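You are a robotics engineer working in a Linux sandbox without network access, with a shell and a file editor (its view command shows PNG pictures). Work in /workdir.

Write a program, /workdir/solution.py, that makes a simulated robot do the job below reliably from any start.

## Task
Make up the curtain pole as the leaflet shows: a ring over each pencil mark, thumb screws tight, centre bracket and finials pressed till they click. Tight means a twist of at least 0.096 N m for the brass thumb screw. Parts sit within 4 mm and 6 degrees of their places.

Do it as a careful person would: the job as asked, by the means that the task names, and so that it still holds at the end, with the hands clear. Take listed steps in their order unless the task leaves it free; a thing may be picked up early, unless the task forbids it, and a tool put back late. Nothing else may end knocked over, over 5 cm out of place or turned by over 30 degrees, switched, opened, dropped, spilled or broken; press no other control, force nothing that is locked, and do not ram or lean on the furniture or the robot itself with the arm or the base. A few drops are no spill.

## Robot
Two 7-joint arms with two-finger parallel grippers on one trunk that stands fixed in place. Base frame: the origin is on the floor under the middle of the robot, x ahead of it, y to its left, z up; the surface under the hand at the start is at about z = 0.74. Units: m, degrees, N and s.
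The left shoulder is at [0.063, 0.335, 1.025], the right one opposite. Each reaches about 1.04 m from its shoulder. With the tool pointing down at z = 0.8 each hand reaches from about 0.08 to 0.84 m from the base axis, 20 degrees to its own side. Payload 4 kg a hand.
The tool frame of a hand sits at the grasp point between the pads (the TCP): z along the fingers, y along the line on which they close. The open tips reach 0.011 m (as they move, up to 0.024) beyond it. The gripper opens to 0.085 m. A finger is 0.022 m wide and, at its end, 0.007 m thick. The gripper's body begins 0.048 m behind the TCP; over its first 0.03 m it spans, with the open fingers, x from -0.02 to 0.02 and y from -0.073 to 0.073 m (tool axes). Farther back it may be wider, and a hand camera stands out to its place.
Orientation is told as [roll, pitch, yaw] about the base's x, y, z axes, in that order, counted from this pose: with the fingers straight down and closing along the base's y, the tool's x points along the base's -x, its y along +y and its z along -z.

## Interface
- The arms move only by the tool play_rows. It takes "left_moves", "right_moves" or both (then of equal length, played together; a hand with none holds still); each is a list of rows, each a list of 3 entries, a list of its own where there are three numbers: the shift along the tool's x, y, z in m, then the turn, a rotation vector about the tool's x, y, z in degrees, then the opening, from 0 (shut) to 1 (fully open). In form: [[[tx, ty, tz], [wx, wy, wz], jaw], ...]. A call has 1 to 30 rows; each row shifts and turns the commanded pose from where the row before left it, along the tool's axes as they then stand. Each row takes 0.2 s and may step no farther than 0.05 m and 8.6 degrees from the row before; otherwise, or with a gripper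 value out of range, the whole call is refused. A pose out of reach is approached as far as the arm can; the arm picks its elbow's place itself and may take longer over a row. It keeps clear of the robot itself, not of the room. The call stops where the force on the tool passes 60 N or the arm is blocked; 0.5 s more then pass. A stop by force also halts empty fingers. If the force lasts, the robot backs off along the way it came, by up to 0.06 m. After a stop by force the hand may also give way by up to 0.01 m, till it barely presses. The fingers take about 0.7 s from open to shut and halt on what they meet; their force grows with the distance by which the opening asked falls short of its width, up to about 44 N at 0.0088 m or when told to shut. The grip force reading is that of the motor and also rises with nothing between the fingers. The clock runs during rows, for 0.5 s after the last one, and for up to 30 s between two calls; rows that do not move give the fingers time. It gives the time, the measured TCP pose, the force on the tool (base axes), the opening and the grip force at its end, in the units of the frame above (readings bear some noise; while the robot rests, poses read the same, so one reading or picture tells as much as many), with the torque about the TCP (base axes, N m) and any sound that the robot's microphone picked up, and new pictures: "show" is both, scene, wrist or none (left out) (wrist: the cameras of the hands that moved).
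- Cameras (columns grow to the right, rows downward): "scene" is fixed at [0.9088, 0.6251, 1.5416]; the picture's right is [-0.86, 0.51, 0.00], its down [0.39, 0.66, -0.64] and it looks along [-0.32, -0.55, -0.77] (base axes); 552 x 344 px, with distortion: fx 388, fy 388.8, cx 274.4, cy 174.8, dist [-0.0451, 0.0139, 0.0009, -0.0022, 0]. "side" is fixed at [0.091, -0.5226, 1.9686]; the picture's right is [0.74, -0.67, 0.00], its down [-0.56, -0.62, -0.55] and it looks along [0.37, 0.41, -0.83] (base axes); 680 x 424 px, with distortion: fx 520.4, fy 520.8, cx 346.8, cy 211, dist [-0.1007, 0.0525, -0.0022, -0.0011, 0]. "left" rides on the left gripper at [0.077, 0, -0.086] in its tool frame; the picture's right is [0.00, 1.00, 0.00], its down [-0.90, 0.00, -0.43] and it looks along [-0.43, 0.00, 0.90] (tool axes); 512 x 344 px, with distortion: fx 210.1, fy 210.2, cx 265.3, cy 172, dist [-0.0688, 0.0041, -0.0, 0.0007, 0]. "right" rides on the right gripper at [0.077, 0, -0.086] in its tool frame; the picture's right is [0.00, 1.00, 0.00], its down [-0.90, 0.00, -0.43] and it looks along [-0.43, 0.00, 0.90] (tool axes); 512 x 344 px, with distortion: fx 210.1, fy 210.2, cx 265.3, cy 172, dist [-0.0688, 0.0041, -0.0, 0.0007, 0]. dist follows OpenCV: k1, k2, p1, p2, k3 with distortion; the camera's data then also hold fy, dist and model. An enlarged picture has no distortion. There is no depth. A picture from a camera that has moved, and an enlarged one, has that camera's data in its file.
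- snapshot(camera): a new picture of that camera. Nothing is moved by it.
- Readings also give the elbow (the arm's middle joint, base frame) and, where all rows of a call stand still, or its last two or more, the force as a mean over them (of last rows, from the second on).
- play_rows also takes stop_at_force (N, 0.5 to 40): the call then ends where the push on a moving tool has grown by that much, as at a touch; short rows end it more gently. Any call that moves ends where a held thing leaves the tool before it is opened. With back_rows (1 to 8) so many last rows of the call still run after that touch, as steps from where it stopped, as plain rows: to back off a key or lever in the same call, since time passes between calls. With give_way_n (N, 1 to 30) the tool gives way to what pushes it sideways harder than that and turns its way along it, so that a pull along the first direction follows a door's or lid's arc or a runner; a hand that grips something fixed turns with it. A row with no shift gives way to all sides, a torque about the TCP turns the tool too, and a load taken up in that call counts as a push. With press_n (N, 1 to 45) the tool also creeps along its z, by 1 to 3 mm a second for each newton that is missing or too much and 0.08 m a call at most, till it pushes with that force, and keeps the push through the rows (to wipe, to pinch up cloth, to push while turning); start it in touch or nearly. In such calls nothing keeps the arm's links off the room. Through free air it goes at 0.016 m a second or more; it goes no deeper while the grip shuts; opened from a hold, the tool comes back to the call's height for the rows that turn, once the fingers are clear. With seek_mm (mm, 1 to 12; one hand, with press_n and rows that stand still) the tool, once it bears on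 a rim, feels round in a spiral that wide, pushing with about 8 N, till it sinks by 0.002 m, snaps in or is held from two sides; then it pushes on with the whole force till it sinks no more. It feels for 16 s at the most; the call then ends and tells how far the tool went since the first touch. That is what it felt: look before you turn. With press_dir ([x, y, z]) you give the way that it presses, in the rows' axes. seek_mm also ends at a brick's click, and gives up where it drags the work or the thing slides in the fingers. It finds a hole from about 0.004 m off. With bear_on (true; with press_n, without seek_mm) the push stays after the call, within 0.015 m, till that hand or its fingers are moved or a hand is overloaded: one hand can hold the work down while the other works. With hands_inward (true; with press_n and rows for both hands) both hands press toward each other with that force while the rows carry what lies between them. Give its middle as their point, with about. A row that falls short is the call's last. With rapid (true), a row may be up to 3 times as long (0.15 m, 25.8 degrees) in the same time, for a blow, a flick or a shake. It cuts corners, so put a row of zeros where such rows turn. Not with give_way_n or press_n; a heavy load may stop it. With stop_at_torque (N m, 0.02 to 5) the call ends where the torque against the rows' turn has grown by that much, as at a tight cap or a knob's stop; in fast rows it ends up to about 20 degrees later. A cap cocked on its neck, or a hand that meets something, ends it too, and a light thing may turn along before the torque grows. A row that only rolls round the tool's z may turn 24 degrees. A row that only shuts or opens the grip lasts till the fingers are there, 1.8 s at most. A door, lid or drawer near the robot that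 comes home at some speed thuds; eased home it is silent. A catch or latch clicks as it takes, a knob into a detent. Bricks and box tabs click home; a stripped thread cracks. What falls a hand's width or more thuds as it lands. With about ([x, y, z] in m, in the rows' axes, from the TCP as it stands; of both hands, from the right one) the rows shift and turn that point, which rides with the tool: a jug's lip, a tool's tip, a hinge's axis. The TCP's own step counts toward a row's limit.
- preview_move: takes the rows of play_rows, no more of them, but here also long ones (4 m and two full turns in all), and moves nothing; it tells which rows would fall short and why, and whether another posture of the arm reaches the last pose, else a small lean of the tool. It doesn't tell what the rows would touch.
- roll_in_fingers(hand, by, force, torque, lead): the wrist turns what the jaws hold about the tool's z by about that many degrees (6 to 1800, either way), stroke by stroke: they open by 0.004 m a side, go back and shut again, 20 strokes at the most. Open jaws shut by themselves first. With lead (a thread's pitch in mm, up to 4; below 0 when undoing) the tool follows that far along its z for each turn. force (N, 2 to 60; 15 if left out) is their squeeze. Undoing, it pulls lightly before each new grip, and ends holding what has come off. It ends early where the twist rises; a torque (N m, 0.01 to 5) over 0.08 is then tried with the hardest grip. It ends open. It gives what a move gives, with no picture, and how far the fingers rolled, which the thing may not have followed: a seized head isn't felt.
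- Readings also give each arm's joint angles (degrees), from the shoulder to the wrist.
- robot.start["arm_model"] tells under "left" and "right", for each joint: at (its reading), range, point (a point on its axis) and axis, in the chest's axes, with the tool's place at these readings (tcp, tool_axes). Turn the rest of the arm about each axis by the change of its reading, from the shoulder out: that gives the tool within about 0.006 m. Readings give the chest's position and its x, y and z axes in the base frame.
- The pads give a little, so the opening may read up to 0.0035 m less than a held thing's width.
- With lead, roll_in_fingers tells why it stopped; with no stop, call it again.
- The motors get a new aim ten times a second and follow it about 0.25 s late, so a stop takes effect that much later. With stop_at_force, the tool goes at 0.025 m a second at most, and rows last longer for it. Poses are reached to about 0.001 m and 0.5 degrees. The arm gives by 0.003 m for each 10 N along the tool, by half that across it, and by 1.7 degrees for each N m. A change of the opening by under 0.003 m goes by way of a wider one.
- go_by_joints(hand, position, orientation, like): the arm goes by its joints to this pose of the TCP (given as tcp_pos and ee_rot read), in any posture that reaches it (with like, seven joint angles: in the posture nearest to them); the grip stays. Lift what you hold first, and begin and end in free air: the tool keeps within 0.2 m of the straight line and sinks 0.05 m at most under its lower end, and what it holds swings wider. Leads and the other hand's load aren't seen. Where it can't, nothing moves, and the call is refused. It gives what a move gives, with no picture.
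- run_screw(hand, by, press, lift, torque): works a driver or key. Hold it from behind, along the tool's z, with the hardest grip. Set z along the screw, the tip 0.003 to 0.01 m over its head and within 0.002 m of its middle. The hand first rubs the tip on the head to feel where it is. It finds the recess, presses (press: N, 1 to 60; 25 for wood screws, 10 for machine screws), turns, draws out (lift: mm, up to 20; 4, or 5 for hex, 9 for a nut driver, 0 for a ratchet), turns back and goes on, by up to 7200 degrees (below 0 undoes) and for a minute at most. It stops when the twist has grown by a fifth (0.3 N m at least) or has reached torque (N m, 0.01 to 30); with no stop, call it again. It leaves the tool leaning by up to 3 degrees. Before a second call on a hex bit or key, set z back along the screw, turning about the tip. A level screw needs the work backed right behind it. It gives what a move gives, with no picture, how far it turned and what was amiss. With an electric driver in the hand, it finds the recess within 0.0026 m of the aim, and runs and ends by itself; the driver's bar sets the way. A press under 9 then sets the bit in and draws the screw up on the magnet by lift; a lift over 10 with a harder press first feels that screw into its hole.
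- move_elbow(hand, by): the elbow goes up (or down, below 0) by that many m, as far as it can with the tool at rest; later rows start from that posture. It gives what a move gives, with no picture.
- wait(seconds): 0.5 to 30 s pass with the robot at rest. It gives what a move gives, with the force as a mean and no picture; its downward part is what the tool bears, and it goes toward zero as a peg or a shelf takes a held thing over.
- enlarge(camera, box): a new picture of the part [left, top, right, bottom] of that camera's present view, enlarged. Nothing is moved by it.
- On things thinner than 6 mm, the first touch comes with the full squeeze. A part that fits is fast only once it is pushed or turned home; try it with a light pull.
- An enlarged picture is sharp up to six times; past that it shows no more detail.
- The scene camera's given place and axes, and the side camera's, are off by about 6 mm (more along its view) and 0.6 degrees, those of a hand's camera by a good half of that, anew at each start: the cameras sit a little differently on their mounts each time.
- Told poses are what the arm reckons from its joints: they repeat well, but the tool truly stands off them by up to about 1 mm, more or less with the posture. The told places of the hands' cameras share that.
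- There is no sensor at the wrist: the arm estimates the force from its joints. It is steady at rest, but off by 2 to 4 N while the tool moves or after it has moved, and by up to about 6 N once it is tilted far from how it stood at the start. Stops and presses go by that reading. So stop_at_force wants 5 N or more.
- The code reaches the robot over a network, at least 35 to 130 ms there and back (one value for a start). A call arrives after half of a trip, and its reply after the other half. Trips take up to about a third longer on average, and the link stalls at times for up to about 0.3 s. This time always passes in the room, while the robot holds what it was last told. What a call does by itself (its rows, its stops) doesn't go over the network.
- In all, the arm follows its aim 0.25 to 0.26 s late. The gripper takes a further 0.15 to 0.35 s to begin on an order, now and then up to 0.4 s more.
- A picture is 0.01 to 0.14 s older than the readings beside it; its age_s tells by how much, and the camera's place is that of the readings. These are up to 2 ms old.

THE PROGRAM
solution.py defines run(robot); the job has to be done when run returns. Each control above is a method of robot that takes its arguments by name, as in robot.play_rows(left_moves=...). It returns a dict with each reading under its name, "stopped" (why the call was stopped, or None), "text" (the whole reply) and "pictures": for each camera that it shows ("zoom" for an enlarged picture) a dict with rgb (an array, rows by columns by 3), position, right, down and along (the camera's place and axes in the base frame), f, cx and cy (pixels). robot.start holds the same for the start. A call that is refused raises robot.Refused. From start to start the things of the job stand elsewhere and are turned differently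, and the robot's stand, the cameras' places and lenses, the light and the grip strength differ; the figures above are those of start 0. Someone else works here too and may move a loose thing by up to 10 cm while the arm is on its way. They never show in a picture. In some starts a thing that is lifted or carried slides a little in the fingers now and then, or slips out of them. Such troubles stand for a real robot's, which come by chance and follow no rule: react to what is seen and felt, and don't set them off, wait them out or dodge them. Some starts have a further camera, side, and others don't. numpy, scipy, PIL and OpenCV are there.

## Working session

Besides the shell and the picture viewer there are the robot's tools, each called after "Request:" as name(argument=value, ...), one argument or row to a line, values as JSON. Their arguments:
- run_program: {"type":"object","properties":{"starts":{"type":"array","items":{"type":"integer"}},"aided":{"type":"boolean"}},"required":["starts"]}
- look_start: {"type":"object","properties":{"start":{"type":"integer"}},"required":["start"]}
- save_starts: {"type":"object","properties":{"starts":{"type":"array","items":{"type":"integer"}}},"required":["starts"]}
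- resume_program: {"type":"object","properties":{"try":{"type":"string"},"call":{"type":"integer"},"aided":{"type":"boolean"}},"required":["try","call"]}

Start 0 reads:
time_s: 0.0
left_tcp_pos: [0.5557, 0.3925, 0.9904]
left_ee_rot: [0.1, -0.1, -0.1]
left_wrist_force: [0.0, 0.0, 0.0]
left_ft_torque: [0.0, 0.0, 0.0]
left_finger_gap: 0.085
left_grip_force: 0.0
left_joint angles: [28.8, 40.1, 67.2, 80.9, -36.7, 82.7, -142.1]
left_elbow: [0.3059, 0.205, 1.3431]
right_tcp_pos: [0.5153, -0.1721, 0.9884]
right_ee_rot: [0.0, 0.0, 0.0]
right_wrist_force: [0.0, 0.0, 0.0]
right_ft_torque: [0.0, 0.0, 0.0]
right_finger_gap: 0.085
right_grip_force: 0.1
right_joint angles: [-7.2, 32.9, -44.0, 82.1, 23.1, 74.3, 141.5]
right_elbow: [0.282, -0.365, 1.3809]
chest position: [-0.0002, -0.0, 1.0247]
chest axes: [[1.0, -0.0004, 0.0], [0.0004, 1.0, 0.0], [0.0, 0.0, 1.0]]
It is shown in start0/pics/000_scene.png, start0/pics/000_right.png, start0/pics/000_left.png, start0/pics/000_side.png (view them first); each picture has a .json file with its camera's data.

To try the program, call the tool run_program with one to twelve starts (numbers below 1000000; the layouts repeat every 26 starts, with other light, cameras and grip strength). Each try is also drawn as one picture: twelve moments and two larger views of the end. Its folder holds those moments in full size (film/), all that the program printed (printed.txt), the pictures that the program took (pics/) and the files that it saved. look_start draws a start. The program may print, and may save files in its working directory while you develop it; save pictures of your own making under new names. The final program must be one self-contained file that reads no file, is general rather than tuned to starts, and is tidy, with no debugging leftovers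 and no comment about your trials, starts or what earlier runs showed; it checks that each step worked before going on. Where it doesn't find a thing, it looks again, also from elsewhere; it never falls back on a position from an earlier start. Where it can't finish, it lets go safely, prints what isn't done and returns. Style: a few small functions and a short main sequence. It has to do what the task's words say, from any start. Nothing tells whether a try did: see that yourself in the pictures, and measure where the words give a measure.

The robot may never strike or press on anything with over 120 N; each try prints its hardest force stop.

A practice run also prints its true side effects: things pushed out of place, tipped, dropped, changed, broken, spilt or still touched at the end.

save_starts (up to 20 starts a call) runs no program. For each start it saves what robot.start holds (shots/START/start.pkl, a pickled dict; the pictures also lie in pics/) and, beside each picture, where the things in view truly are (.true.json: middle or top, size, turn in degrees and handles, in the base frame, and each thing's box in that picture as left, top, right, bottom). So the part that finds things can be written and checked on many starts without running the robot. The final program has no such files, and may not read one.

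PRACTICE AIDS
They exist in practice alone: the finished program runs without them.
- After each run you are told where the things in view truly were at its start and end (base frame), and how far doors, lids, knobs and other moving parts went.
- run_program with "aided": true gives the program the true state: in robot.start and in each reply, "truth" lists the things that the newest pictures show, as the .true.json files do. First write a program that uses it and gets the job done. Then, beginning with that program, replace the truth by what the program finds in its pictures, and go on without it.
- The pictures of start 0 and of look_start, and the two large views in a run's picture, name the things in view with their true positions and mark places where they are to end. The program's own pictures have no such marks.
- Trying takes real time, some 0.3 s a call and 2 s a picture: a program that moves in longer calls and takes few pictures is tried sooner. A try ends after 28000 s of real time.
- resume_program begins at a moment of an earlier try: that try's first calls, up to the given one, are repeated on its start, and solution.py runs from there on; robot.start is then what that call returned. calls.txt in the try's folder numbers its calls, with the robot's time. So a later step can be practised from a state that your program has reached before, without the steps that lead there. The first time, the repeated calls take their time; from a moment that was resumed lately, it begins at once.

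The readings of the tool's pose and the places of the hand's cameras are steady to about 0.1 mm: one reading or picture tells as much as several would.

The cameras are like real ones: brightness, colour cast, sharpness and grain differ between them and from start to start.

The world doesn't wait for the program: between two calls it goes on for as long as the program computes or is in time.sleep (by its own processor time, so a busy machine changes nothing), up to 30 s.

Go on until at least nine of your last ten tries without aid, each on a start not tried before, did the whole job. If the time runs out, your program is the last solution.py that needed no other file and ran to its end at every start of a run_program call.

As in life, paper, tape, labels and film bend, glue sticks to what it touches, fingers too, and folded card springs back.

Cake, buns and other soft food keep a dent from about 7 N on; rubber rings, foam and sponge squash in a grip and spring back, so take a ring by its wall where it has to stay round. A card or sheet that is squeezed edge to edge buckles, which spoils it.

```bash
cd /workdir; ls -laR . | head -50; for f in start0/pics/*.json; do echo $f; cat $f; echo; done; nproc; free -g; python3 -c "import cv2, scipy, numpy; print(cv2.__version__, scipy.__version__, numpy.__version__)"
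```

```text
.:
total 16
drwxr-xr-x  4 agent agent 4096 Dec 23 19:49 .
drwxr-xr-x 22 root  root  4096 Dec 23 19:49 ..
drwxr-xr-x  2 agent agent 4096 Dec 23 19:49 pics
drwxr-xr-x  3 agent agent 4096 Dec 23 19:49 start0

./pics:
total 8
drwxr-xr-x 2 agent agent 4096 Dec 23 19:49 .
drwxr-xr-x 4 agent agent 4096 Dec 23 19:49 ..

./start0:
total 12
drwxr-xr-x 3 agent agent 4096 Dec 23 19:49 .
drwxr-xr-x 4 agent agent 4096 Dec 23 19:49 ..
drwxr-xr-x 2 agent agent 4096 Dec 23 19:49 pics

./start0/pics:
total 1220
drwxr-xr-x 2 agent agent   4096 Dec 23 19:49 .
drwxr-xr-x 3 agent agent   4096 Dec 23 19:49 ..
-rw-r--r-- 1 agent agent    271 Jan  1  1970 000_left.json
-rw-r--r-- 1 agent agent 236011 Jan  1  1970 000_left.png
-rw-r--r-- 1 agent agent    269 Jan  1  1970 000_right.json
-rw-r--r-- 1 agent agent 261830 Jan  1  1970 000_right.png
-rw-r--r-- 1 agent agent    276 Jan  1  1970 000_scene.json
-rw-r--r-- 1 agent agent 308161 Jan  1  1970 000_scene.png
-rw-r--r-- 1 agent agent    278 Jan  1  1970 000_side.json
-rw-r--r-- 1 agent agent 411629 Jan  1  1970 000_side.png
start0/pics/000_left.json
{"position": [0.4781, 0.3932, 1.0761], "right": [0.0034, 1.0, 0.0019], "down": [0.9027, -0.0038, 0.4303], "along": [0.4303, 0.0003, -0.9027], "f": 210.1, "cx": 265.3, "cy": 172.0, "fy": 210.2, "dist": [-0.0688, 0.0041, -0.0, 0.0007, 0], "model": "radial", "age_s": 0.105}
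start0/pics/000_right.json
{"position": [0.4381, -0.1716, 1.074], "right": [0.002, 1.0, 0.0004], "down": [0.9033, -0.0019, 0.429], "along": [0.429, -0.0005, -0.9033], "f": 210.1, "cx": 265.3, "cy": 172.0, "fy": 210.2, "dist": [-0.0688, 0.0041, -0.0, 0.0007, 0], "model": "radial", "age_s": 0.106}
start0/pics/000_scene.json
{"position": [0.9088, 0.6251, 1.5416], "right": [-0.8609, 0.5088, 0.0], "down": [0.3924, 0.664, -0.6364], "along": [-0.3238, -0.5479, -0.7713], "f": 388.0, "cx": 274.4, "cy": 174.8, "fy": 388.8, "dist": [-0.0451, 0.0139, 0.0009, -0.0022, 0], "model": "radial", "age_s": 0.091}
start0/pics/000_side.json
{"position": [0.091, -0.5226, 1.9686], "right": [0.7427, -0.6696, 0.0], "down": [-0.5584, -0.6194, -0.5519], "along": [0.3695, 0.4099, -0.8339], "f": 520.4, "cx": 346.8, "cy": 211.0, "fy": 520.8, "dist": [-0.1007, 0.0525, -0.0022, -0.0011, 0], "model": "radial", "age_s": 0.096}
2
               total        used        free      shared  buff/cache   available
Mem:               3           0           3           0           0           3
Swap:              0           0           0
4.12.0 1.16.1 2.3.5
```

View /workdir/start0/pics/000_scene.png

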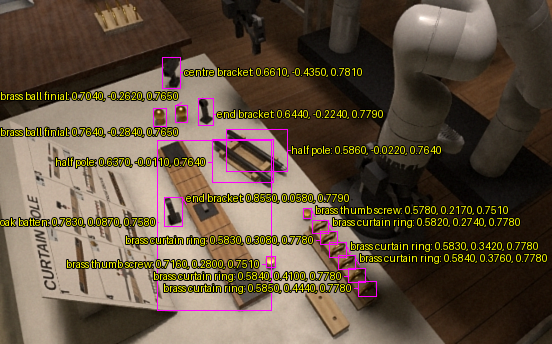

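View /workdir/start0/pics/000_side.png

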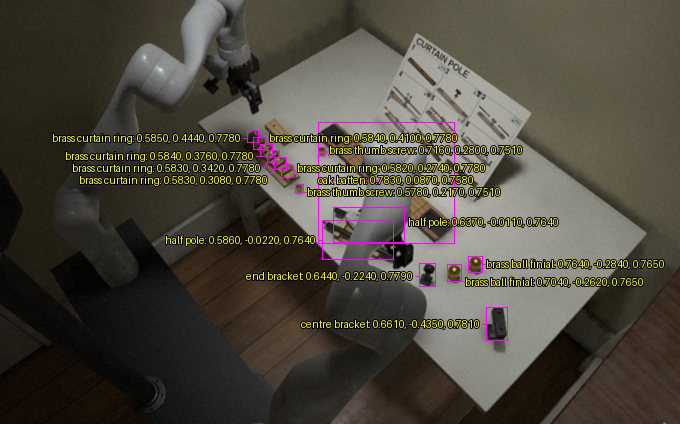

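View /workdir/start0/pics/000_left.png

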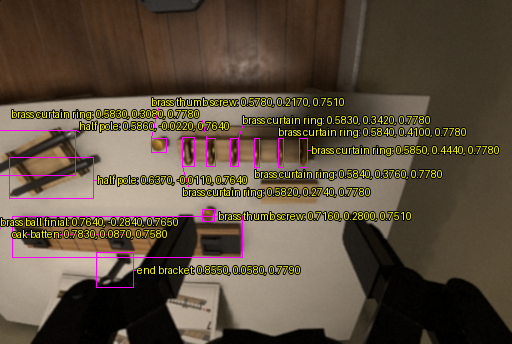

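View /workdir/start0/pics/000_right.png

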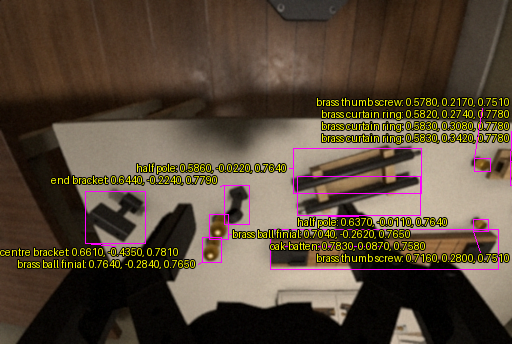

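Request:
save_starts(
  starts=[0,1,2,3,4,5,6,7,8,9,10,11,12,13,14,15,16,17,18,19],
)

```text
shots/0: start.pkl, pics/000_scene.true.json, pics/000_right.true.json, pics/000_left.true.json, pics/000_side.true.json
shots/1: start.pkl, pics/000_scene.true.json, pics/000_right.true.json, pics/000_left.true.json, pics/000_side.true.json
shots/2: start.pkl, pics/000_scene.true.json, pics/000_right.true.json, pics/000_left.true.json, pics/000_side.true.json
shots/3: start.pkl, pics/000_scene.true.json, pics/000_right.true.json, pics/000_left.true.json, pics/000_side.true.json
shots/4: start.pkl, pics/000_scene.true.json, pics/000_right.true.json, pics/000_left.true.json, pics/000_side.true.json
shots/5: start.pkl, pics/000_scene.true.json, pics/000_right.true.json, pics/000_left.true.json, pics/000_side.true.json
shots/6: start.pkl, pics/000_scene.true.json, pics/000_right.true.json, pics/000_left.true.json, pics/000_side.true.json
shots/7: start.pkl, pics/000_scene.true.json, pics/000_right.true.json, pics/000_left.true.json, pics/000_side.true.json
shots/8: start.pkl, pics/000_scene.true.json, pics/000_right.true.json, pics/000_left.true.json, pics/000_side.true.json
shots/9: start.pkl, pics/000_scene.true.json, pics/000_right.true.json, pics/000_left.true.json, pics/000_side.true.json
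shots/10: start.pkl, pics/000_scene.true.json, pics/000_right.true.json, pics/000_left.true.json, pics/000_side.true.json
shots/11: start.pkl, pics/000_scene.true.json, pics/000_right.true.json, pics/000_left.true.json, pics/000_side.true.json
shots/12: start.pkl, pics/000_scene.true.json, pics/000_right.true.json, pics/000_left.true.json, pics/000_side.true.json
shots/13: start.pkl, pics/000_scene.true.json, pics/000_right.true.json, pics/000_left.true.json, pics/000_side.true.json
shots/14: start.pkl, pics/000_scene.true.json, pics/000_right.true.json, pics/000_left.true.json, pics/000_side.true.json
shots/15: start.pkl, pics/000_scene.true.json, pics/000_right.true.json, pics/000_left.true.json, pics/000_side.true.json
shots/16: start.pkl, pics/000_scene.true.json, pics/000_right.true.json, pics/000_left.true.json, pics/000_side.true.json
shots/17: start.pkl, pics/000_scene.true.json, pics/000_right.true.json, pics/000_left.true.json, pics/000_side.true.json
shots/18: start.pkl, pics/000_scene.true.json, pics/000_right.true.json, pics/000_left.true.json, pics/000_side.true.json
shots/19: start.pkl, pics/000_scene.true.json, pics/000_right.true.json, pics/000_left.true.json, pics/000_side.true.json
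```

Request:
save_starts(
  starts=[20,21,22,23,24,25],
)

```text
shots/20: start.pkl, pics/000_scene.true.json, pics/000_right.true.json, pics/000_left.true.json, pics/000_side.true.json
shots/21: start.pkl, pics/000_scene.true.json, pics/000_right.true.json, pics/000_left.true.json, pics/000_side.true.json
shots/22: start.pkl, pics/000_scene.true.json, pics/000_right.true.json, pics/000_left.true.json, pics/000_side.true.json
shots/23: start.pkl, pics/000_scene.true.json, pics/000_right.true.json, pics/000_left.true.json, pics/000_side.true.json
shots/24: start.pkl, pics/000_scene.true.json, pics/000_right.true.json, pics/000_left.true.json, pics/000_side.true.json
shots/25: start.pkl, pics/000_scene.true.json, pics/000_right.true.json, pics/000_left.true.json, pics/000_side.true.json
```

```bash
cd /workdir; ls shots/0 shots/0/pics; python3 -c "
import pickle,json
s=pickle.load(open('shots/0/start.pkl','rb'))
for k,v in s.items():
    if k=='pictures':
        for c,p in v.items(): print(c,{a:(b if a!='rgb' else b.shape) for a,b in p.items()})
    else: print(k,v)
d=json.load(open('shots/0/pics/000_side.true.json'))
print(type(d))
for t in (d if isinstance(d,list) else d.items()): print(t)
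"
```

```text
shots/0:
pics
start.pkl

shots/0/pics:
000_left.json
000_left.png
000_left.true.json
000_right.json
000_right.png
000_right.true.json
000_scene.json
000_scene.png
000_scene.true.json
000_side.json
000_side.png
000_side.true.json
stopped None
text time_s: 0.0
left_tcp_pos: [0.5557, 0.3925, 0.9904]
left_ee_rot: [0.1, -0.1, -0.1]
left_wrist_force: [0.0, 0.0, 0.0]
left_ft_torque: [0.0, 0.0, 0.0]
left_finger_gap: 0.085
left_grip_force: 0.0
left_joint angles: [28.8, 40.1, 67.2, 80.9, -36.7, 82.7, -142.1]
left_elbow: [0.3059, 0.205, 1.3431]
right_tcp_pos: [0.5153, -0.1721, 0.9884]
right_ee_rot: [0.0, 0.0, 0.0]
right_wrist_force: [0.0, 0.0, 0.0]
right_ft_torque: [0.0, 0.0, 0.0]
right_finger_gap: 0.085
right_grip_force: 0.1
right_joint angles: [-7.2, 32.9, -44.0, 82.1, 23.1, 74.3, 141.5]
right_elbow: [0.282, -0.365, 1.3809]
chest position: [-0.0002, -0.0, 1.0247]
chest axes: [[1.0, -0.0004, 0.0], [0.0004, 1.0, 0.0], [0.0, 0.0, 1.0]]
time_s 0.0
left_tcp_pos [0.5557, 0.3925, 0.9904]
left_ee_rot [0.1, -0.1, -0.1]
left_wrist_force [0.0, 0.0, 0.0]
left_ft_torque [0.0, 0.0, 0.0]
left_finger_gap 0.085
left_grip_force 0.0
left_joint angles [28.8, 40.1, 67.2, 80.9, -36.7, 82.7, -142.1]
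left_elbow [0.3059, 0.205, 1.3431]
right_tcp_pos [0.5153, -0.1721, 0.9884]
right_ee_rot [0.0, 0.0, 0.0]
right_wrist_force [0.0, 0.0, 0.0]
right_ft_torque [0.0, 0.0, 0.0]
right_finger_gap 0.085
right_grip_force 0.1
right_joint angles [-7.2, 32.9, -44.0, 82.1, 23.1, 74.3, 141.5]
right_elbow [0.282, -0.365, 1.3809]
chest position [-0.0002, -0.0, 1.0247]
chest axes [[1.0, -0.0004, 0.0], [0.0004, 1.0, 0.0], [0.0, 0.0, 1.0]]
scene {'position': array([0.9088, 0.6251, 1.5416]), 'right': array([-0.8609,  0.5088,  0.    ]), 'down': array([ 0.3924,  0.664 , -0.6364]), 'along': array([-0.3238, -0.5479, -0.7713]), 'f': 388.0, 'cx': 274.4, 'cy': 174.8, 'fy': 388.8, 'dist': array([-0.0451,  0.0139,  0.0009, -0.0022,  0.    ]), 'model': 'radial', 'age_s': 0.091, 'rgb': (344, 552, 3)}
right {'position': array([ 0.4381, -0.1716,  1.074 ]), 'right': array([2.e-03, 1.e+00, 4.e-04]), 'down': array([ 0.9033, -0.0019,  0.429 ]), 'along': array([ 4.290e-01, -5.000e-04, -9.033e-01]), 'f': 210.1, 'cx': 265.3, 'cy': 172.0, 'fy': 210.2, 'dist': array([-0.0688,  0.0041, -0.    ,  0.0007,  0.    ]), 'model': 'radial', 'age_s': 0.106, 'rgb': (344, 512, 3)}
left {'position': array([0.4781, 0.3932, 1.0761]), 'right': array([0.0034, 1.    , 0.0019]), 'down': array([ 0.9027, -0.0038,  0.4303]), 'along': array([ 4.303e-01,  3.000e-04, -9.027e-01]), 'f': 210.1, 'cx': 265.3, 'cy': 172.0, 'fy': 210.2, 'dist': array([-0.0688,  0.0041, -0.    ,  0.0007,  0.    ]), 'model': 'radial', 'age_s': 0.105, 'rgb': (344, 512, 3)}
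side {'position': array([ 0.091 , -0.5226,  1.9686]), 'right': array([ 0.7427, -0.6696,  0.    ]), 'down': array([-0.5584, -0.6194, -0.5519]), 'along': array([ 0.3695,  0.4099, -0.8339]), 'f': 520.4, 'cx': 346.8, 'cy': 211.0, 'fy': 520.8, 'dist': array([-0.1007,  0.0525, -0.0022, -0.0011,  0.    ]), 'model': 'radial', 'age_s': 0.096, 'rgb': (424, 680, 3)}
arm_model {'left': {'at': [28.79, 40.05, 67.23, 80.93, -36.69, 82.68, -142.08], 'range': [[-175.0, 175.0], [-126.0, 126.0], [-175.0, 175.0], [2.0, 145.0], [-175.0, 175.0], [-117.0, 117.0], [-175.0, 175.0]], 'point': [[0.06, 0.33, -0.1284], [0.0626, 0.3347, 0.0], [0.1843, 0.2751, 0.161], [0.3057, 0.2056, 0.3183], [0.4718, 0.328, 0.2884], [0.555, 0.3923, 0.2751], [0.5553, 0.3925, 0.1077]], 'axis': [[0.0, 0.0, -1.0], [0.4815, 0.8764, 0.0], [0.564, -0.3099, 0.7655], [-0.4322, 0.6791, 0.5933], [0.7838, 0.6082, -0.1253], [-0.613, 0.7901, 0.0006], [0.0013, 0.0018, -1.0]], 'slides': [False, False, False, False, False, False, False], 'tcp': [0.5555, 0.3927, -0.0344], 'tool_axes': [[-1.0, 0.002, -0.0013], [0.0019, 1.0, 0.0018], [0.0013, 0.0018, -1.0]]}, 'right': {'at': [-7.19, 32.87, -44.03, 82.11, 23.06, 74.28, 141.51], 'range': [[-175.0, 175.0], [-126.0, 126.0], [-175.0, 175.0], [2.0, 145.0], [-175.0, 175.0], [-117.0, 117.0], [-175.0, 175.0]], 'point': [[0.06, -0.33, -0.1284], [0.0593, -0.3353, 0.0], [0.1718, -0.3559, 0.1767], [0.282, -0.3652, 0.3558], [0.4359, -0.2354, 0.3017], [0.5156, -0.1718, 0.273], [0.5154, -0.1717, 0.1055]], 'axis': [[0.0, 0.0, 1.0], [0.1251, 0.9921, 0.0], [-0.5385, 0.0679, -0.8399], [-0.4892, 0.7864, 0.3772], [-0.7535, -0.5989, 0.2712], [-0.6221, 0.7829, 0.0003], [0.0004, -0.0001, 1.0]], 'slides': [False, False, False, False, False, False, False], 'tcp': [0.5154, -0.1717, -0.0365], 'tool_axes': [[-1.0,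 0.0004, 0.0004], [0.0004, 1.0, 0.0001], [-0.0004, 0.0001, -1.0]]}}
<class 'dict'>
('time_s', 0.0)
('things', [{'name': 'oak batten', 'centre': [0.783, 0.087, 0.758], 'size': [0.5, 0.075, 0.036], 'yaw': -91.0, 'tilt': 0, 'foot_top_z': [0.74, 0.776], 'box': [318, 122, 454, 243]}, {'name': 'half pole', 'centre': [0.586, -0.022, 0.764], 'size': [0.016, 0.016, 0.216], 'yaw': -162.0, 'tilt': 90, 'foot_top_z': [0.755, 0.773], 'box': [322, 220, 393, 259]}, {'name': 'end bracket', 'centre': [0.855, 0.058, 0.779], 'size': [0.03, 0.03, 0.079], 'yaw': -6.0, 'tilt': 0, 'foot_top_z': [0.74, 0.819]}, {'name': 'half pole', 'centre': [0.637, -0.011, 0.764], 'size': [0.016, 0.016, 0.216], 'yaw': -162.0, 'tilt': 90, 'foot_top_z': [0.755, 0.773], 'box': [333, 207, 404, 242]}, {'name': 'end bracket', 'centre': [0.644, -0.224, 0.779], 'size': [0.03, 0.03, 0.079], 'yaw': 24.0, 'tilt': 0, 'foot_top_z': [0.74, 0.819], 'box': [419, 263, 435, 286]}, {'name': 'brass curtain ring', 'centre': [0.585, 0.444, 0.778], 'size': [0.005, 0.043, 0.049], 'yaw': -91.0, 'tilt': 0, 'foot_top_z': [0.754, 0.803], 'box': [247, 130, 258, 142]}, {'name': 'brass curtain ring', 'centre': [0.584, 0.41, 0.778], 'size': [0.005, 0.043, 0.049], 'yaw': -91.0, 'tilt': 0, 'foot_top_z': [0.754, 0.803], 'box': [253, 137, 265, 149]}, {'name': 'brass curtain ring', 'centre': [0.584, 0.376, 0.778], 'size': [0.005, 0.043, 0.049], 'yaw': -91.0, 'tilt': 0, 'foot_top_z': [0.754, 0.803], 'box': [260, 144, 272, 156]}, {'name': 'brass curtain ring', 'centre': [0.583, 0.342, 0.778], 'size': [0.005, 0.043, 0.049], 'yaw': -91.0, 'tilt': 0, 'foot_top_z': [0.754, 0.803], 'box': [267, 150, 279, 162]}, {'name': 'brass curtain ring', 'centre': [0.583, 0.308, 0.778], 'size': [0.005, 0.043, 0.049], 'yaw': -91.0, 'tilt': 0, 'foot_top_z': [0.754, 0.803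], 'box': [274, 157, 286, 169]}, {'name': 'brass curtain ring', 'centre': [0.582, 0.274, 0.778], 'size': [0.005, 0.043, 0.049], 'yaw': -91.0, 'tilt': 0, 'foot_top_z': [0.754, 0.803], 'box': [281, 165, 293, 177]}, {'name': 'centre bracket', 'centre': [0.661, -0.435, 0.781], 'size': [0.072, 0.026, 0.082], 'yaw': -133.0, 'tilt': 0, 'foot_top_z': [0.74, 0.822], 'box': [486, 307, 507, 340]}, {'name': 'brass thumb screw', 'centre': [0.578, 0.217, 0.751], 'size': [0.02, 0.02, 0.022], 'yaw': 67.0, 'tilt': 0, 'foot_top_z': [0.74, 0.763], 'box': [295, 184, 303, 192]}, {'name': 'brass ball finial', 'centre': [0.704, -0.262, 0.765], 'size': [0.033, 0.033, 0.05], 'yaw': -95.0, 'tilt': 0, 'foot_top_z': [0.74, 0.789], 'box': [447, 264, 461, 281]}, {'name': 'brass thumb screw', 'centre': [0.716, 0.28, 0.751], 'size': [0.02, 0.02, 0.022], 'yaw': 172.0, 'tilt': 0, 'foot_top_z': [0.74, 0.763], 'box': [318, 147, 325, 155]}, {'name': 'brass ball finial', 'centre': [0.764, -0.284, 0.765], 'size': [0.033, 0.033, 0.05], 'yaw': 104.0, 'tilt': 0, 'foot_top_z': [0.74, 0.789], 'box': [468, 256, 482, 272]}])
```

```bash
cd /workdir; cat > solution.py <<'EOF'
import numpy as np
from PIL import Image
def sv(r,name):
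    for k,p in r["pictures"].items():
        Image.fromarray(p["rgb"]).save(f"{name}_{k}.png")
        print(name,k,{a:(b if a!='rgb' else b.shape) for a,b in p.items()})
def run(robot):
    print(dir(robot))
    print(robot.start.get("truth"))
    sv(robot.enlarge(camera="side",box=[370,25,540,200]),"leaf")
    sv(robot.enlarge(camera="side",box=[380,30,470,110]),"leafa")
    sv(robot.enlarge(camera="side",box=[440,70,535,160]),"leafb")
    sv(robot.enlarge(camera="scene",box=[0,130,180,320]),"leafs")
    sv(robot.enlarge(camera="scene",box=[140,40,240,140]),"parts")
    sv(robot.enlarge(camera="scene",box=[140,120,300,320]),"bat")
    sv(robot.enlarge(camera="scene",box=[280,190,400,340]),"rings")
EOF
```

```text
(no output)
```

Request:
run_program(
  starts=[0],
  aided=true,
)

```text
start 0: the program ran to its end; ended at 2 s after 7 calls; force stops 0; side effects: none; picture: runs/003_start0/film.png
truly, at the start (base frame, m): oak batten middle [0.783, 0.087, 0.758], turned -91.0 degrees; half pole middle [0.586, -0.022, 0.764], turned -162.0 degrees; end bracket middle [0.855, 0.058, 0.779], turned -6.0 degrees; half pole middle [0.637, -0.011, 0.764], turned -162.0 degrees; end bracket middle [0.644, -0.224, 0.779], turned 24.0 degrees; brass curtain ring middle [0.585, 0.444, 0.778], turned -91.0 degrees; brass curtain ring middle [0.584, 0.41, 0.778], turned -91.0 degrees; brass curtain ring middle [0.584, 0.376, 0.778], turned -91.0 degrees; brass curtain ring middle [0.583, 0.342, 0.778], turned -91.0 degrees; brass curtain ring middle [0.583, 0.308, 0.778], turned -91.0 degrees; brass curtain ring middle [0.582, 0.274, 0.778], turned -91.0 degrees; centre bracket middle [0.661, -0.435, 0.781], turned -133.0 degrees; brass thumb screw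 middle [0.578, 0.217, 0.751], turned 67.0 degrees; brass ball finial middle [0.704, -0.262, 0.765], turned -95.0 degrees; brass thumb screw middle [0.716, 0.28, 0.751], turned 172.0 degrees; brass ball finial middle [0.764, -0.284, 0.765], turned 104.0 degrees
truly, at the end (base frame, m): oak batten middle [0.783, 0.087, 0.758], turned -91.0 degrees; half pole middle [0.586, -0.022, 0.764], turned -162.0 degrees; end bracket middle [0.855, 0.058, 0.779], turned -6.0 degrees; half pole middle [0.637, -0.011, 0.764], turned -162.0 degrees; end bracket middle [0.644, -0.224, 0.779], turned 24.0 degrees; brass curtain ring middle [0.585, 0.444, 0.778], turned -91.0 degrees; brass curtain ring middle [0.584, 0.41, 0.778], turned -91.0 degrees; brass curtain ring middle [0.584, 0.376, 0.778], turned -91.0 degrees; brass curtain ring middle [0.583, 0.342, 0.778], turned -91.0 degrees; brass curtain ring middle [0.583, 0.308, 0.778], turned -91.0 degrees; brass curtain ring middle [0.582, 0.274, 0.778], turned -91.0 degrees; centre bracket middle [0.661, -0.435, 0.781], turned -133.0 degrees; brass thumb screw middle [0.578, 0.217, 0.751], turned 67.0 degrees; brass ball finial middle [0.704, -0.262, 0.765], turned -95.0 degrees; brass thumb screw middle [0.716, 0.28, 0.751], turned 172.0 degrees; brass ball finial middle [0.764, -0.284, 0.765], turned 104.0 degrees
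lt': 0, 'foot_top_z': [0.74, 0.822]}, {'name': 'brass thumb screw', 'centre': [0.578, 0.217, 0.751], 'size': [0.02, 0.02, 0.022], 'yaw': 67.0, 'tilt': 0, 'foot_top_z': [0.74, 0.763]}, {'name': 'brass ball finial', 'centre': [0.704, -0.262, 0.765], 'size': [0.033, 0.033, 0.05], 'yaw': -95.0, 'tilt': 0, 'foot_top_z': [0.74, 0.789]}, {'name': 'brass thumb screw', 'centre': [0.716, 0.28, 0.751], 'size': [0.02, 0.02, 0.022], 'yaw': 172.0, 'tilt': 0, 'foot_top_z': [0.74, 0.763]}, {'name': 'brass ball finial', 'centre': [0.764, -0.284, 0.765], 'size': [0.033, 0.033, 0.05], 'yaw': 104.0, 'tilt': 0, 'foot_top_z': [0.74, 0.789]}]
leaf zoom {'position': array([ 0.091 , -0.5226,  1.9686]), 'right': array([ 0.7427, -0.6696,  0.    ]), 'down': array([-0.5584, -0.6194, -0.5519]), 'along': array([ 0.3695,  0.4099, -0.8339]), 'f': 1231.5, 'cx': 78.2, 'cy': 449.4, 'age_s': 0.109, 'rgb': (423, 680, 3)}
leafa zoom {'position': array([ 0.091 , -0.5226,  1.9686]), 'right': array([ 0.7427, -0.6696,  0.    ]), 'down': array([-0.5584, -0.6194, -0.5519]), 'along': array([ 0.3695,  0.4099, -0.8339]), 'f': 2679.8, 'cx': -68.4, 'cy': 944.7, 'age_s': 0.079, 'rgb': (423, 680, 3)}
leafb zoom {'position': array([ 0.091 , -0.5226,  1.9686]), 'right': array([ 0.7427, -0.6696,  0.    ]), 'down': array([-0.5584, -0.6194, -0.5519]), 'along': array([ 0.3695,  0.4099, -0.8339]), 'f': 2391.8, 'cx': -316.2, 'cy': 658.3, 'age_s': 0.082, 'rgb': (423, 680, 3)}
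leafs zoom {'position': array([0.9088, 0.6251, 1.5416]), 'right': array([-0.8609,  0.5088,  0.    ]), 'down': array([ 0.3924,  0.664 , -0.6364]), 'along': array([-0.3238, -0.5479, -0.7713]), 'f': 695.9, 'cx': 515.8, 'cy': 81.8, 'age_s': 0.08, 'rgb': (347, 552, 3)}
parts zoom {'position': array([0.9088, 0.6251, 1.5416]), 'right': array([-0.8609,  0.5088,  0.    ]), 'down': array([ 0.3924,  0.664 , -0.6364]), 'along': array([-0.3238, -0.5479, -0.7713]), 'f': 1330.2, 'cx': 567.1, 'cy': 465.7, 'age_s': 0.08, 'rgb': (347, 552, 3)}
bat zoom {'position': array([0.9088, 0.6251, 1.5416]), 'right': array([-0.8609,  0.5088,  0.    ]), 'down': array([ 0.3924,  0.664 , -0.6364]), 'along': array([-0.3238, -0.5479, -0.7713]), 'f': 668.7, 'cx': 370.3, 'cy': 94.7, 'age_s': 0.09, 'rgb': (347, 552, 3)}
rings zoom {'position': array([0.9088, 0.6251, 1.5416]), 'right': array([-0.8609,  0.5088,  0.    ]), 'down': array([ 0.3924,  0.664 , -0.6364]), 'along': array([-0.3238, -0.5479, -0.7713]), 'f': 886.0, 'cx': 124.0, 'cy': -34.7, 'age_s': 0.1, 'rgb': (347, 552, 3)}
```

```bash
cd /workdir; ls -R runs/003_start0; cat runs/003_start0/calls.txt; head -c 600 runs/003_start0/printed.txt
```

```text
runs/003_start0:
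bat_zoom.png
calls.txt
film
film.png
leaf_zoom.png
leafa_zoom.png
leafb_zoom.png
leafs_zoom.png
parts_zoom.png
pics
printed.txt
rings_zoom.png
solution.py

runs/003_start0/film:
00_0s.png
01_0s.png
02_0s.png
03_0s.png
04_0s.png
05_0s.png
06_2s.png
07_2s.png
08_2s.png
09_2s.png
10_2s.png
11_2s.png

runs/003_start0/pics:
000_left.json
000_left.png
000_right.json
000_right.png
000_scene.json
000_scene.png
000_side.json
000_side.png
001_zoom.json
001_zoom.png
002_zoom.json
002_zoom.png
003_zoom.json
003_zoom.png
004_zoom.json
004_zoom.png
005_zoom.json
005_zoom.png
006_zoom.json
006_zoom.png
007_zoom.json
007_zoom.png
1 0.1 s enlarge
2 0.3 s enlarge
3 0.6 s enlarge
4 0.9 s enlarge
5 1.1 s enlarge
6 1.3 s enlarge
7 1.5 s enlarge
['Refused', '__class__', '__delattr__', '__dict__', '__dir__', '__doc__', '__eq__', '__firstlineno__', '__format__', '__ge__', '__getattr__', '__getattribute__', '__getstate__', '__gt__', '__hash__', '__init__', '__init_subclass__', '__le__', '__lt__', '__module__', '__ne__', '__new__', '__reduce__', '__reduce_ex__', '__repr__', '__setattr__', '__sizeof__', '__static_attributes__', '__str__', '__subclasshook__', '__weakref__', '_answer', '_n', 'start']
[{'name': 'oak batten', 'centre': [0.783, 0.087, 0.758], 'size': [0.5, 0.075, 0.036], 'yaw': -91.0, 'tilt': 0, 'foot_top_z': [0.74, 0.776]}, {'
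```

View /workdir/runs/003_start0/leaf_zoom.png

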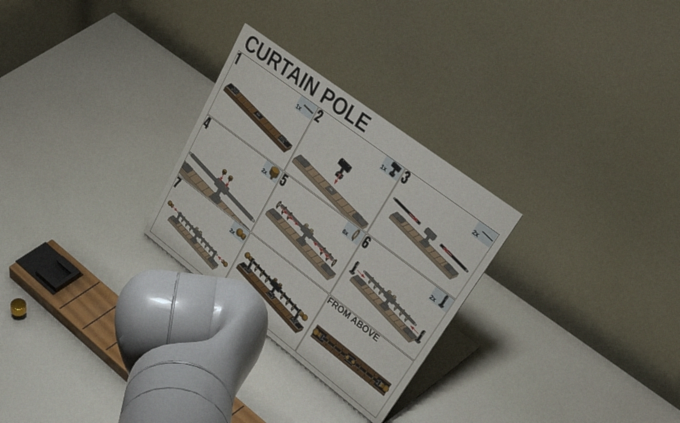

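View /workdir/runs/003_start0/film.png

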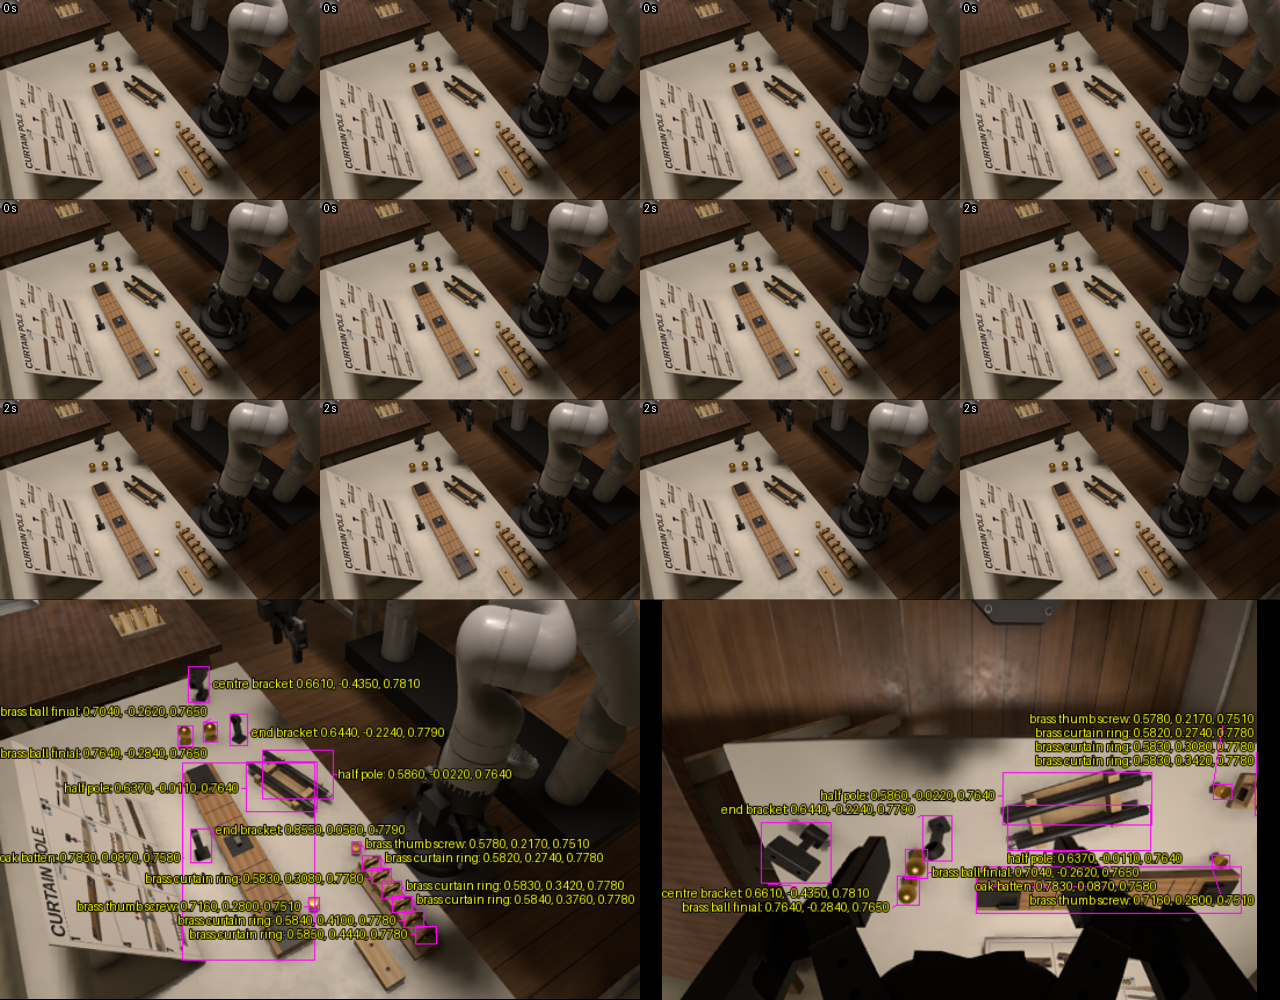

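View /workdir/runs/003_start0/bat_zoom.png

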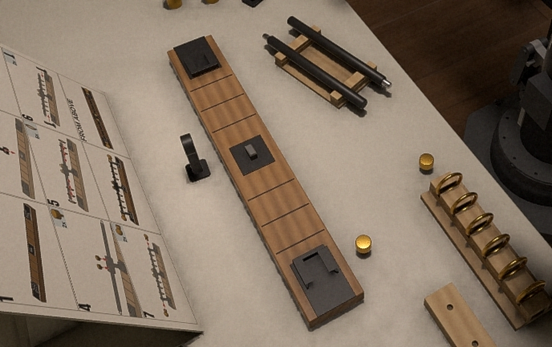

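```bash
cd /workdir; mkdir -p dev; cat > dev/lib0.py <<'EOF'
import numpy as np, pickle
from PIL import Image
from scipy.spatial.transform import Rotation as Rot
R0=np.diag([-1.,1,-1])
def rpy2R(r): return Rot.from_euler('xyz',r,degrees=True).as_matrix()@R0
def R2rpy(R): return Rot.from_matrix(R@R0).as_euler('xyz',degrees=True)
class B:
    def __init__(s,robot):
        s.r=robot; s.last=robot.start; s.jaw={'left':1.,'right':1.}
    def pose(s,h): return np.array(s.last[h+'_tcp_pos']),rpy2R(s.last[h+'_ee_rot'])
    def rows(s,h,p,R,jaw=None,step=0.04,ang=8):
        p0,Ra=s.pose(h)
        if jaw is not None: s.jaw[h]=jaw
        rv=Rot.from_matrix(Ra.T@R).as_rotvec(degrees=True)
        n=max(1,int(np.ceil(max(np.linalg.norm(p-p0)/step,np.linalg.norm(rv)/ang))))
        out=[];Rc=Ra
        for i in range(n):
            out.append([list(map(float,Rc.T@(p-p0)/n)),list(map(float,rv/n)),s.jaw[h]])
            Rc=Rc@Rot.from_rotvec(rv/n,degrees=True).as_matrix()
        return out
    def go(s,h,p,rpy,jaw=None,step=0.04,**k):
        R=rpy2R(rpy) if np.ndim(rpy)==1 else rpy
        rows=s.rows(h,np.array(p,float),R,jaw,step)
        for i in range(0,len(rows),30):
            s.last=s.r.play_rows(**{h+'_moves':rows[i:i+30]},**k)
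        print('go',h,np.round(p,4),'->',s.last[h+'_tcp_pos'],s.last[h+'_ee_rot'],s.last['stopped'],s.last[h+'_joint angles'])
        return s.last
def sv(r,name):
    for k,p in r["pictures"].items():
        Image.fromarray(p["rgb"]).save(f"{name}_{k}.png")
        pickle.dump(p,open(f"{name}_{k}.pkl",'wb'))
EOF
cat dev/lib0.py > solution.py; cat >> solution.py <<'EOF'
def run(robot):
    b=B(robot)
    b.go('right',[0.5,-0.35,1.05],[0,0,0])
    b.go('left',[0.75,0.1,1.05],[0,-25,0])
    print(b.last['text'])
    sv(robot.snapshot(camera="left"),"l0")
    for i,(x,y) in enumerate([(100,60),(200,60),(300,60),(100,130),(200,130),(300,130)]):
        sv(robot.enlarge(camera="left",box=[x,y,x+130,y+90]),f"z{i}")
EOF
```

```text
(no output)
```

Request:
run_program(
  starts=[0],
  aided=true,
)

```text
start 0: the program ran to its end; ended at 6 s after 9 calls; force stops 0; side effects: none; picture: runs/004_start0/film.png
truly, at the start (base frame, m): oak batten middle [0.783, 0.087, 0.758], turned -91.0 degrees; half pole middle [0.586, -0.022, 0.764], turned -162.0 degrees; end bracket middle [0.855, 0.058, 0.779], turned -6.0 degrees; half pole middle [0.637, -0.011, 0.764], turned -162.0 degrees; end bracket middle [0.644, -0.224, 0.779], turned 24.0 degrees; brass curtain ring middle [0.585, 0.444, 0.778], turned -91.0 degrees; brass curtain ring middle [0.584, 0.41, 0.778], turned -91.0 degrees; brass curtain ring middle [0.584, 0.376, 0.778], turned -91.0 degrees; brass curtain ring middle [0.583, 0.342, 0.778], turned -91.0 degrees; brass curtain ring middle [0.583, 0.308, 0.778], turned -91.0 degrees; brass curtain ring middle [0.582, 0.274, 0.778], turned -91.0 degrees; centre bracket middle [0.661, -0.435, 0.781], turned -133.0 degrees; brass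 thumb screw middle [0.578, 0.217, 0.751], turned 67.0 degrees; brass ball finial middle [0.704, -0.262, 0.765], turned -95.0 degrees; brass thumb screw middle [0.716, 0.28, 0.751], turned 172.0 degrees; brass ball finial middle [0.764, -0.284, 0.765], turned 104.0 degrees
truly, at the end (base frame, m): oak batten middle [0.783, 0.087, 0.758], turned -91.0 degrees; half pole middle [0.586, -0.022, 0.764], turned -162.0 degrees; end bracket middle [0.855, 0.058, 0.779], turned -6.0 degrees; half pole middle [0.637, -0.011, 0.764], turned -162.0 degrees; end bracket middle [0.644, -0.224, 0.779], turned 24.0 degrees; brass curtain ring middle [0.585, 0.444, 0.778], turned -91.0 degrees; brass curtain ring middle [0.584, 0.41, 0.778], turned -91.0 degrees; brass curtain ring middle [0.584, 0.376, 0.778], turned -91.0 degrees; brass curtain ring middle [0.583, 0.342, 0.778], turned -91.0 degrees; brass curtain ring middle [0.583, 0.308, 0.778], turned -91.0 degrees; brass curtain ring middle [0.582, 0.274, 0.778], turned -91.0 degrees; centre bracket middle [0.661, -0.435, 0.781], turned -133.0 degrees; brass thumb screw middle [0.578, 0.217, 0.751], turned 67.0 degrees; brass ball finial middle [0.704, -0.262, 0.765], turned -95.0 degrees; brass thumb screw middle [0.716, 0.28, 0.751], turned 172.0 degrees; brass ball finial middle [0.764, -0.284, 0.765], turned 104.0 degrees
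go right [ 0.5  -0.35  1.05] -> [0.5, -0.35, 1.0498] [0.1, 0.0, 0.0] None [-33.2, 24.8, -46.7, 82.3, 17.9, 80.5, 166.2]
go left [0.75 0.1  1.05] -> [0.75, 0.1004, 1.0504] [0.1, -25.0, 0.0] None [46.0, 58.0, 84.8, 47.8, -64.1, 82.5, -175.6]
time_s: 4.4
left_tcp_pos: [0.75, 0.1004, 1.0504]
left_ee_rot: [0.1, -25.0, 0.0]
left_wrist_force: [0.4, 4.3, 0.0]
left_ft_torque: [-0.55, 0.19, -0.16]
left_finger_gap: 0.085
left_grip_force: 0.0
left_joint angles: [46.0, 58.0, 84.8, 47.8, -64.1, 82.5, -175.6]
left_elbow: [0.318, 0.0791, 1.2419]
right_tcp_pos: [0.5, -0.3499, 1.0498]
right_ee_rot: [0.0, 0.0, 0.0]
right_wrist_force: [-0.1, -1.1, -0.6]
right_ft_torque: [0.04, -0.12, -0.06]
right_finger_gap: 0.085
right_grip_force: 0.1
right_joint angles: [-33.1, 24.8, -46.6, 82.3, 18.0, 80.6, 166.2]
right_elbow: [0.2, -0.4302, 1.409]
left joints allow a turn about the tool's z of: [360.0, 0.0]
chest position: [-0.0002, -0.0, 1.0247]
chest axes: [[1.0, -0.0001, 0.0], [0.0001, 1.0, 0.0], [0.0, 0.0, 1.0]]
```

View /workdir/runs/004_start0/l0_left.png

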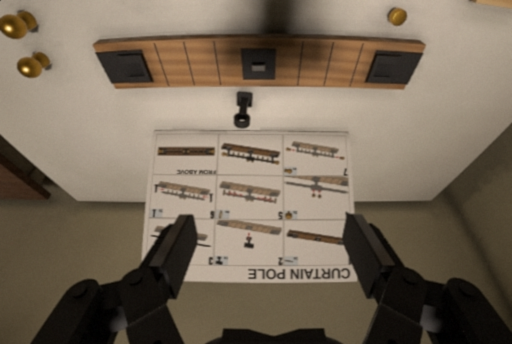

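```bash
cd /workdir; cat dev/lib0.py > solution.py; cat >> solution.py <<'EOF'
def run(robot):
    b=B(robot)
    b.go('right',[0.5,-0.35,1.05],[0,0,0])
    b.go('left',[0.78,0.09,1.05],[0,-42,0])
    sv(robot.snapshot(camera="left"),"l0")
    k=0
    for y in (50,100,150):
      for x in (145,215,285):
        sv(robot.enlarge(camera="left",box=[x,y-5,x+85,y+55]),f"z{k}"); k+=1
EOF
```

```text
(no output)
```

Request:
run_program(
  starts=[0],
  aided=true,
)

```text
start 0: the program ran to its end; ended at 6 s after 12 calls; force stops 0; side effects: none; picture: runs/005_start0/film.png
truly, at the start (base frame, m): oak batten middle [0.783, 0.087, 0.758], turned -91.0 degrees; half pole middle [0.586, -0.022, 0.764], turned -162.0 degrees; end bracket middle [0.855, 0.058, 0.779], turned -6.0 degrees; half pole middle [0.637, -0.011, 0.764], turned -162.0 degrees; end bracket middle [0.644, -0.224, 0.779], turned 24.0 degrees; brass curtain ring middle [0.585, 0.444, 0.778], turned -91.0 degrees; brass curtain ring middle [0.584, 0.41, 0.778], turned -91.0 degrees; brass curtain ring middle [0.584, 0.376, 0.778], turned -91.0 degrees; brass curtain ring middle [0.583, 0.342, 0.778], turned -91.0 degrees; brass curtain ring middle [0.583, 0.308, 0.778], turned -91.0 degrees; brass curtain ring middle [0.582, 0.274, 0.778], turned -91.0 degrees; centre bracket middle [0.661, -0.435, 0.781], turned -133.0 degrees; brass thumb screw middle [0.578, 0.217, 0.751], turned 67.0 degrees; brass ball finial middle [0.704, -0.262, 0.765], turned -95.0 degrees; brass thumb screw middle [0.716, 0.28, 0.751], turned 172.0 degrees; brass ball finial middle [0.764, -0.284, 0.765], turned 104.0 degrees
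truly, at the end (base frame, m): oak batten middle [0.783, 0.087, 0.758], turned -91.0 degrees; half pole middle [0.586, -0.022, 0.764], turned -162.0 degrees; end bracket middle [0.855, 0.058, 0.779], turned -6.0 degrees; half pole middle [0.637, -0.011, 0.764], turned -162.0 degrees; end bracket middle [0.644, -0.224, 0.779], turned 24.0 degrees; brass curtain ring middle [0.585, 0.444, 0.778], turned -91.0 degrees; brass curtain ring middle [0.584, 0.41, 0.778], turned -91.0 degrees; brass curtain ring middle [0.584, 0.376, 0.778], turned -91.0 degrees; brass curtain ring middle [0.583, 0.342, 0.778], turned -91.0 degrees; brass curtain ring middle [0.583, 0.308, 0.778], turned -91.0 degrees; brass curtain ring middle [0.582, 0.274, 0.778], turned -91.0 degrees; centre bracket middle [0.661, -0.435, 0.781], turned -133.0 degrees; brass thumb screw middle [0.578, 0.217, 0.751], turned 67.0 degrees; brass ball finial middle [0.704, -0.262, 0.765], turned -95.0 degrees; brass thumb screw middle [0.716, 0.28, 0.751], turned 172.0 degrees; brass ball finial middle [0.764, -0.284, 0.765], turned 104.0 degrees
go right [ 0.5  -0.35  1.05] -> [0.4991, -0.3499, 1.0501] [0.1, -0.1, 0.0] None [-33.3, 24.6, -46.7, 82.5, 17.8, 80.5, 166.3]
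go left [0.78 0.09 1.05] -> [0.7793, 0.0905, 1.0503] [0.4, -42.0, -0.1] None [55.1, 51.7, 71.5, 67.0, -52.7, 49.0, -172.7]
```

```bash
cd /workdir/runs/005_start0; python3 -c "
from PIL import Image
ims=[Image.open(f'z{k}_zoom.png') for k in range(9)]
w,h=ims[0].size
M=Image.new('RGB',(3*w,3*h))
for k,i in enumerate(ims): M.paste(i,((k%3)*w,(k//3)*h))
M.rotate(180).save('/workdir/pics/leaf.png'); print(M.size)"
```

```text
(1536, 1038)
```

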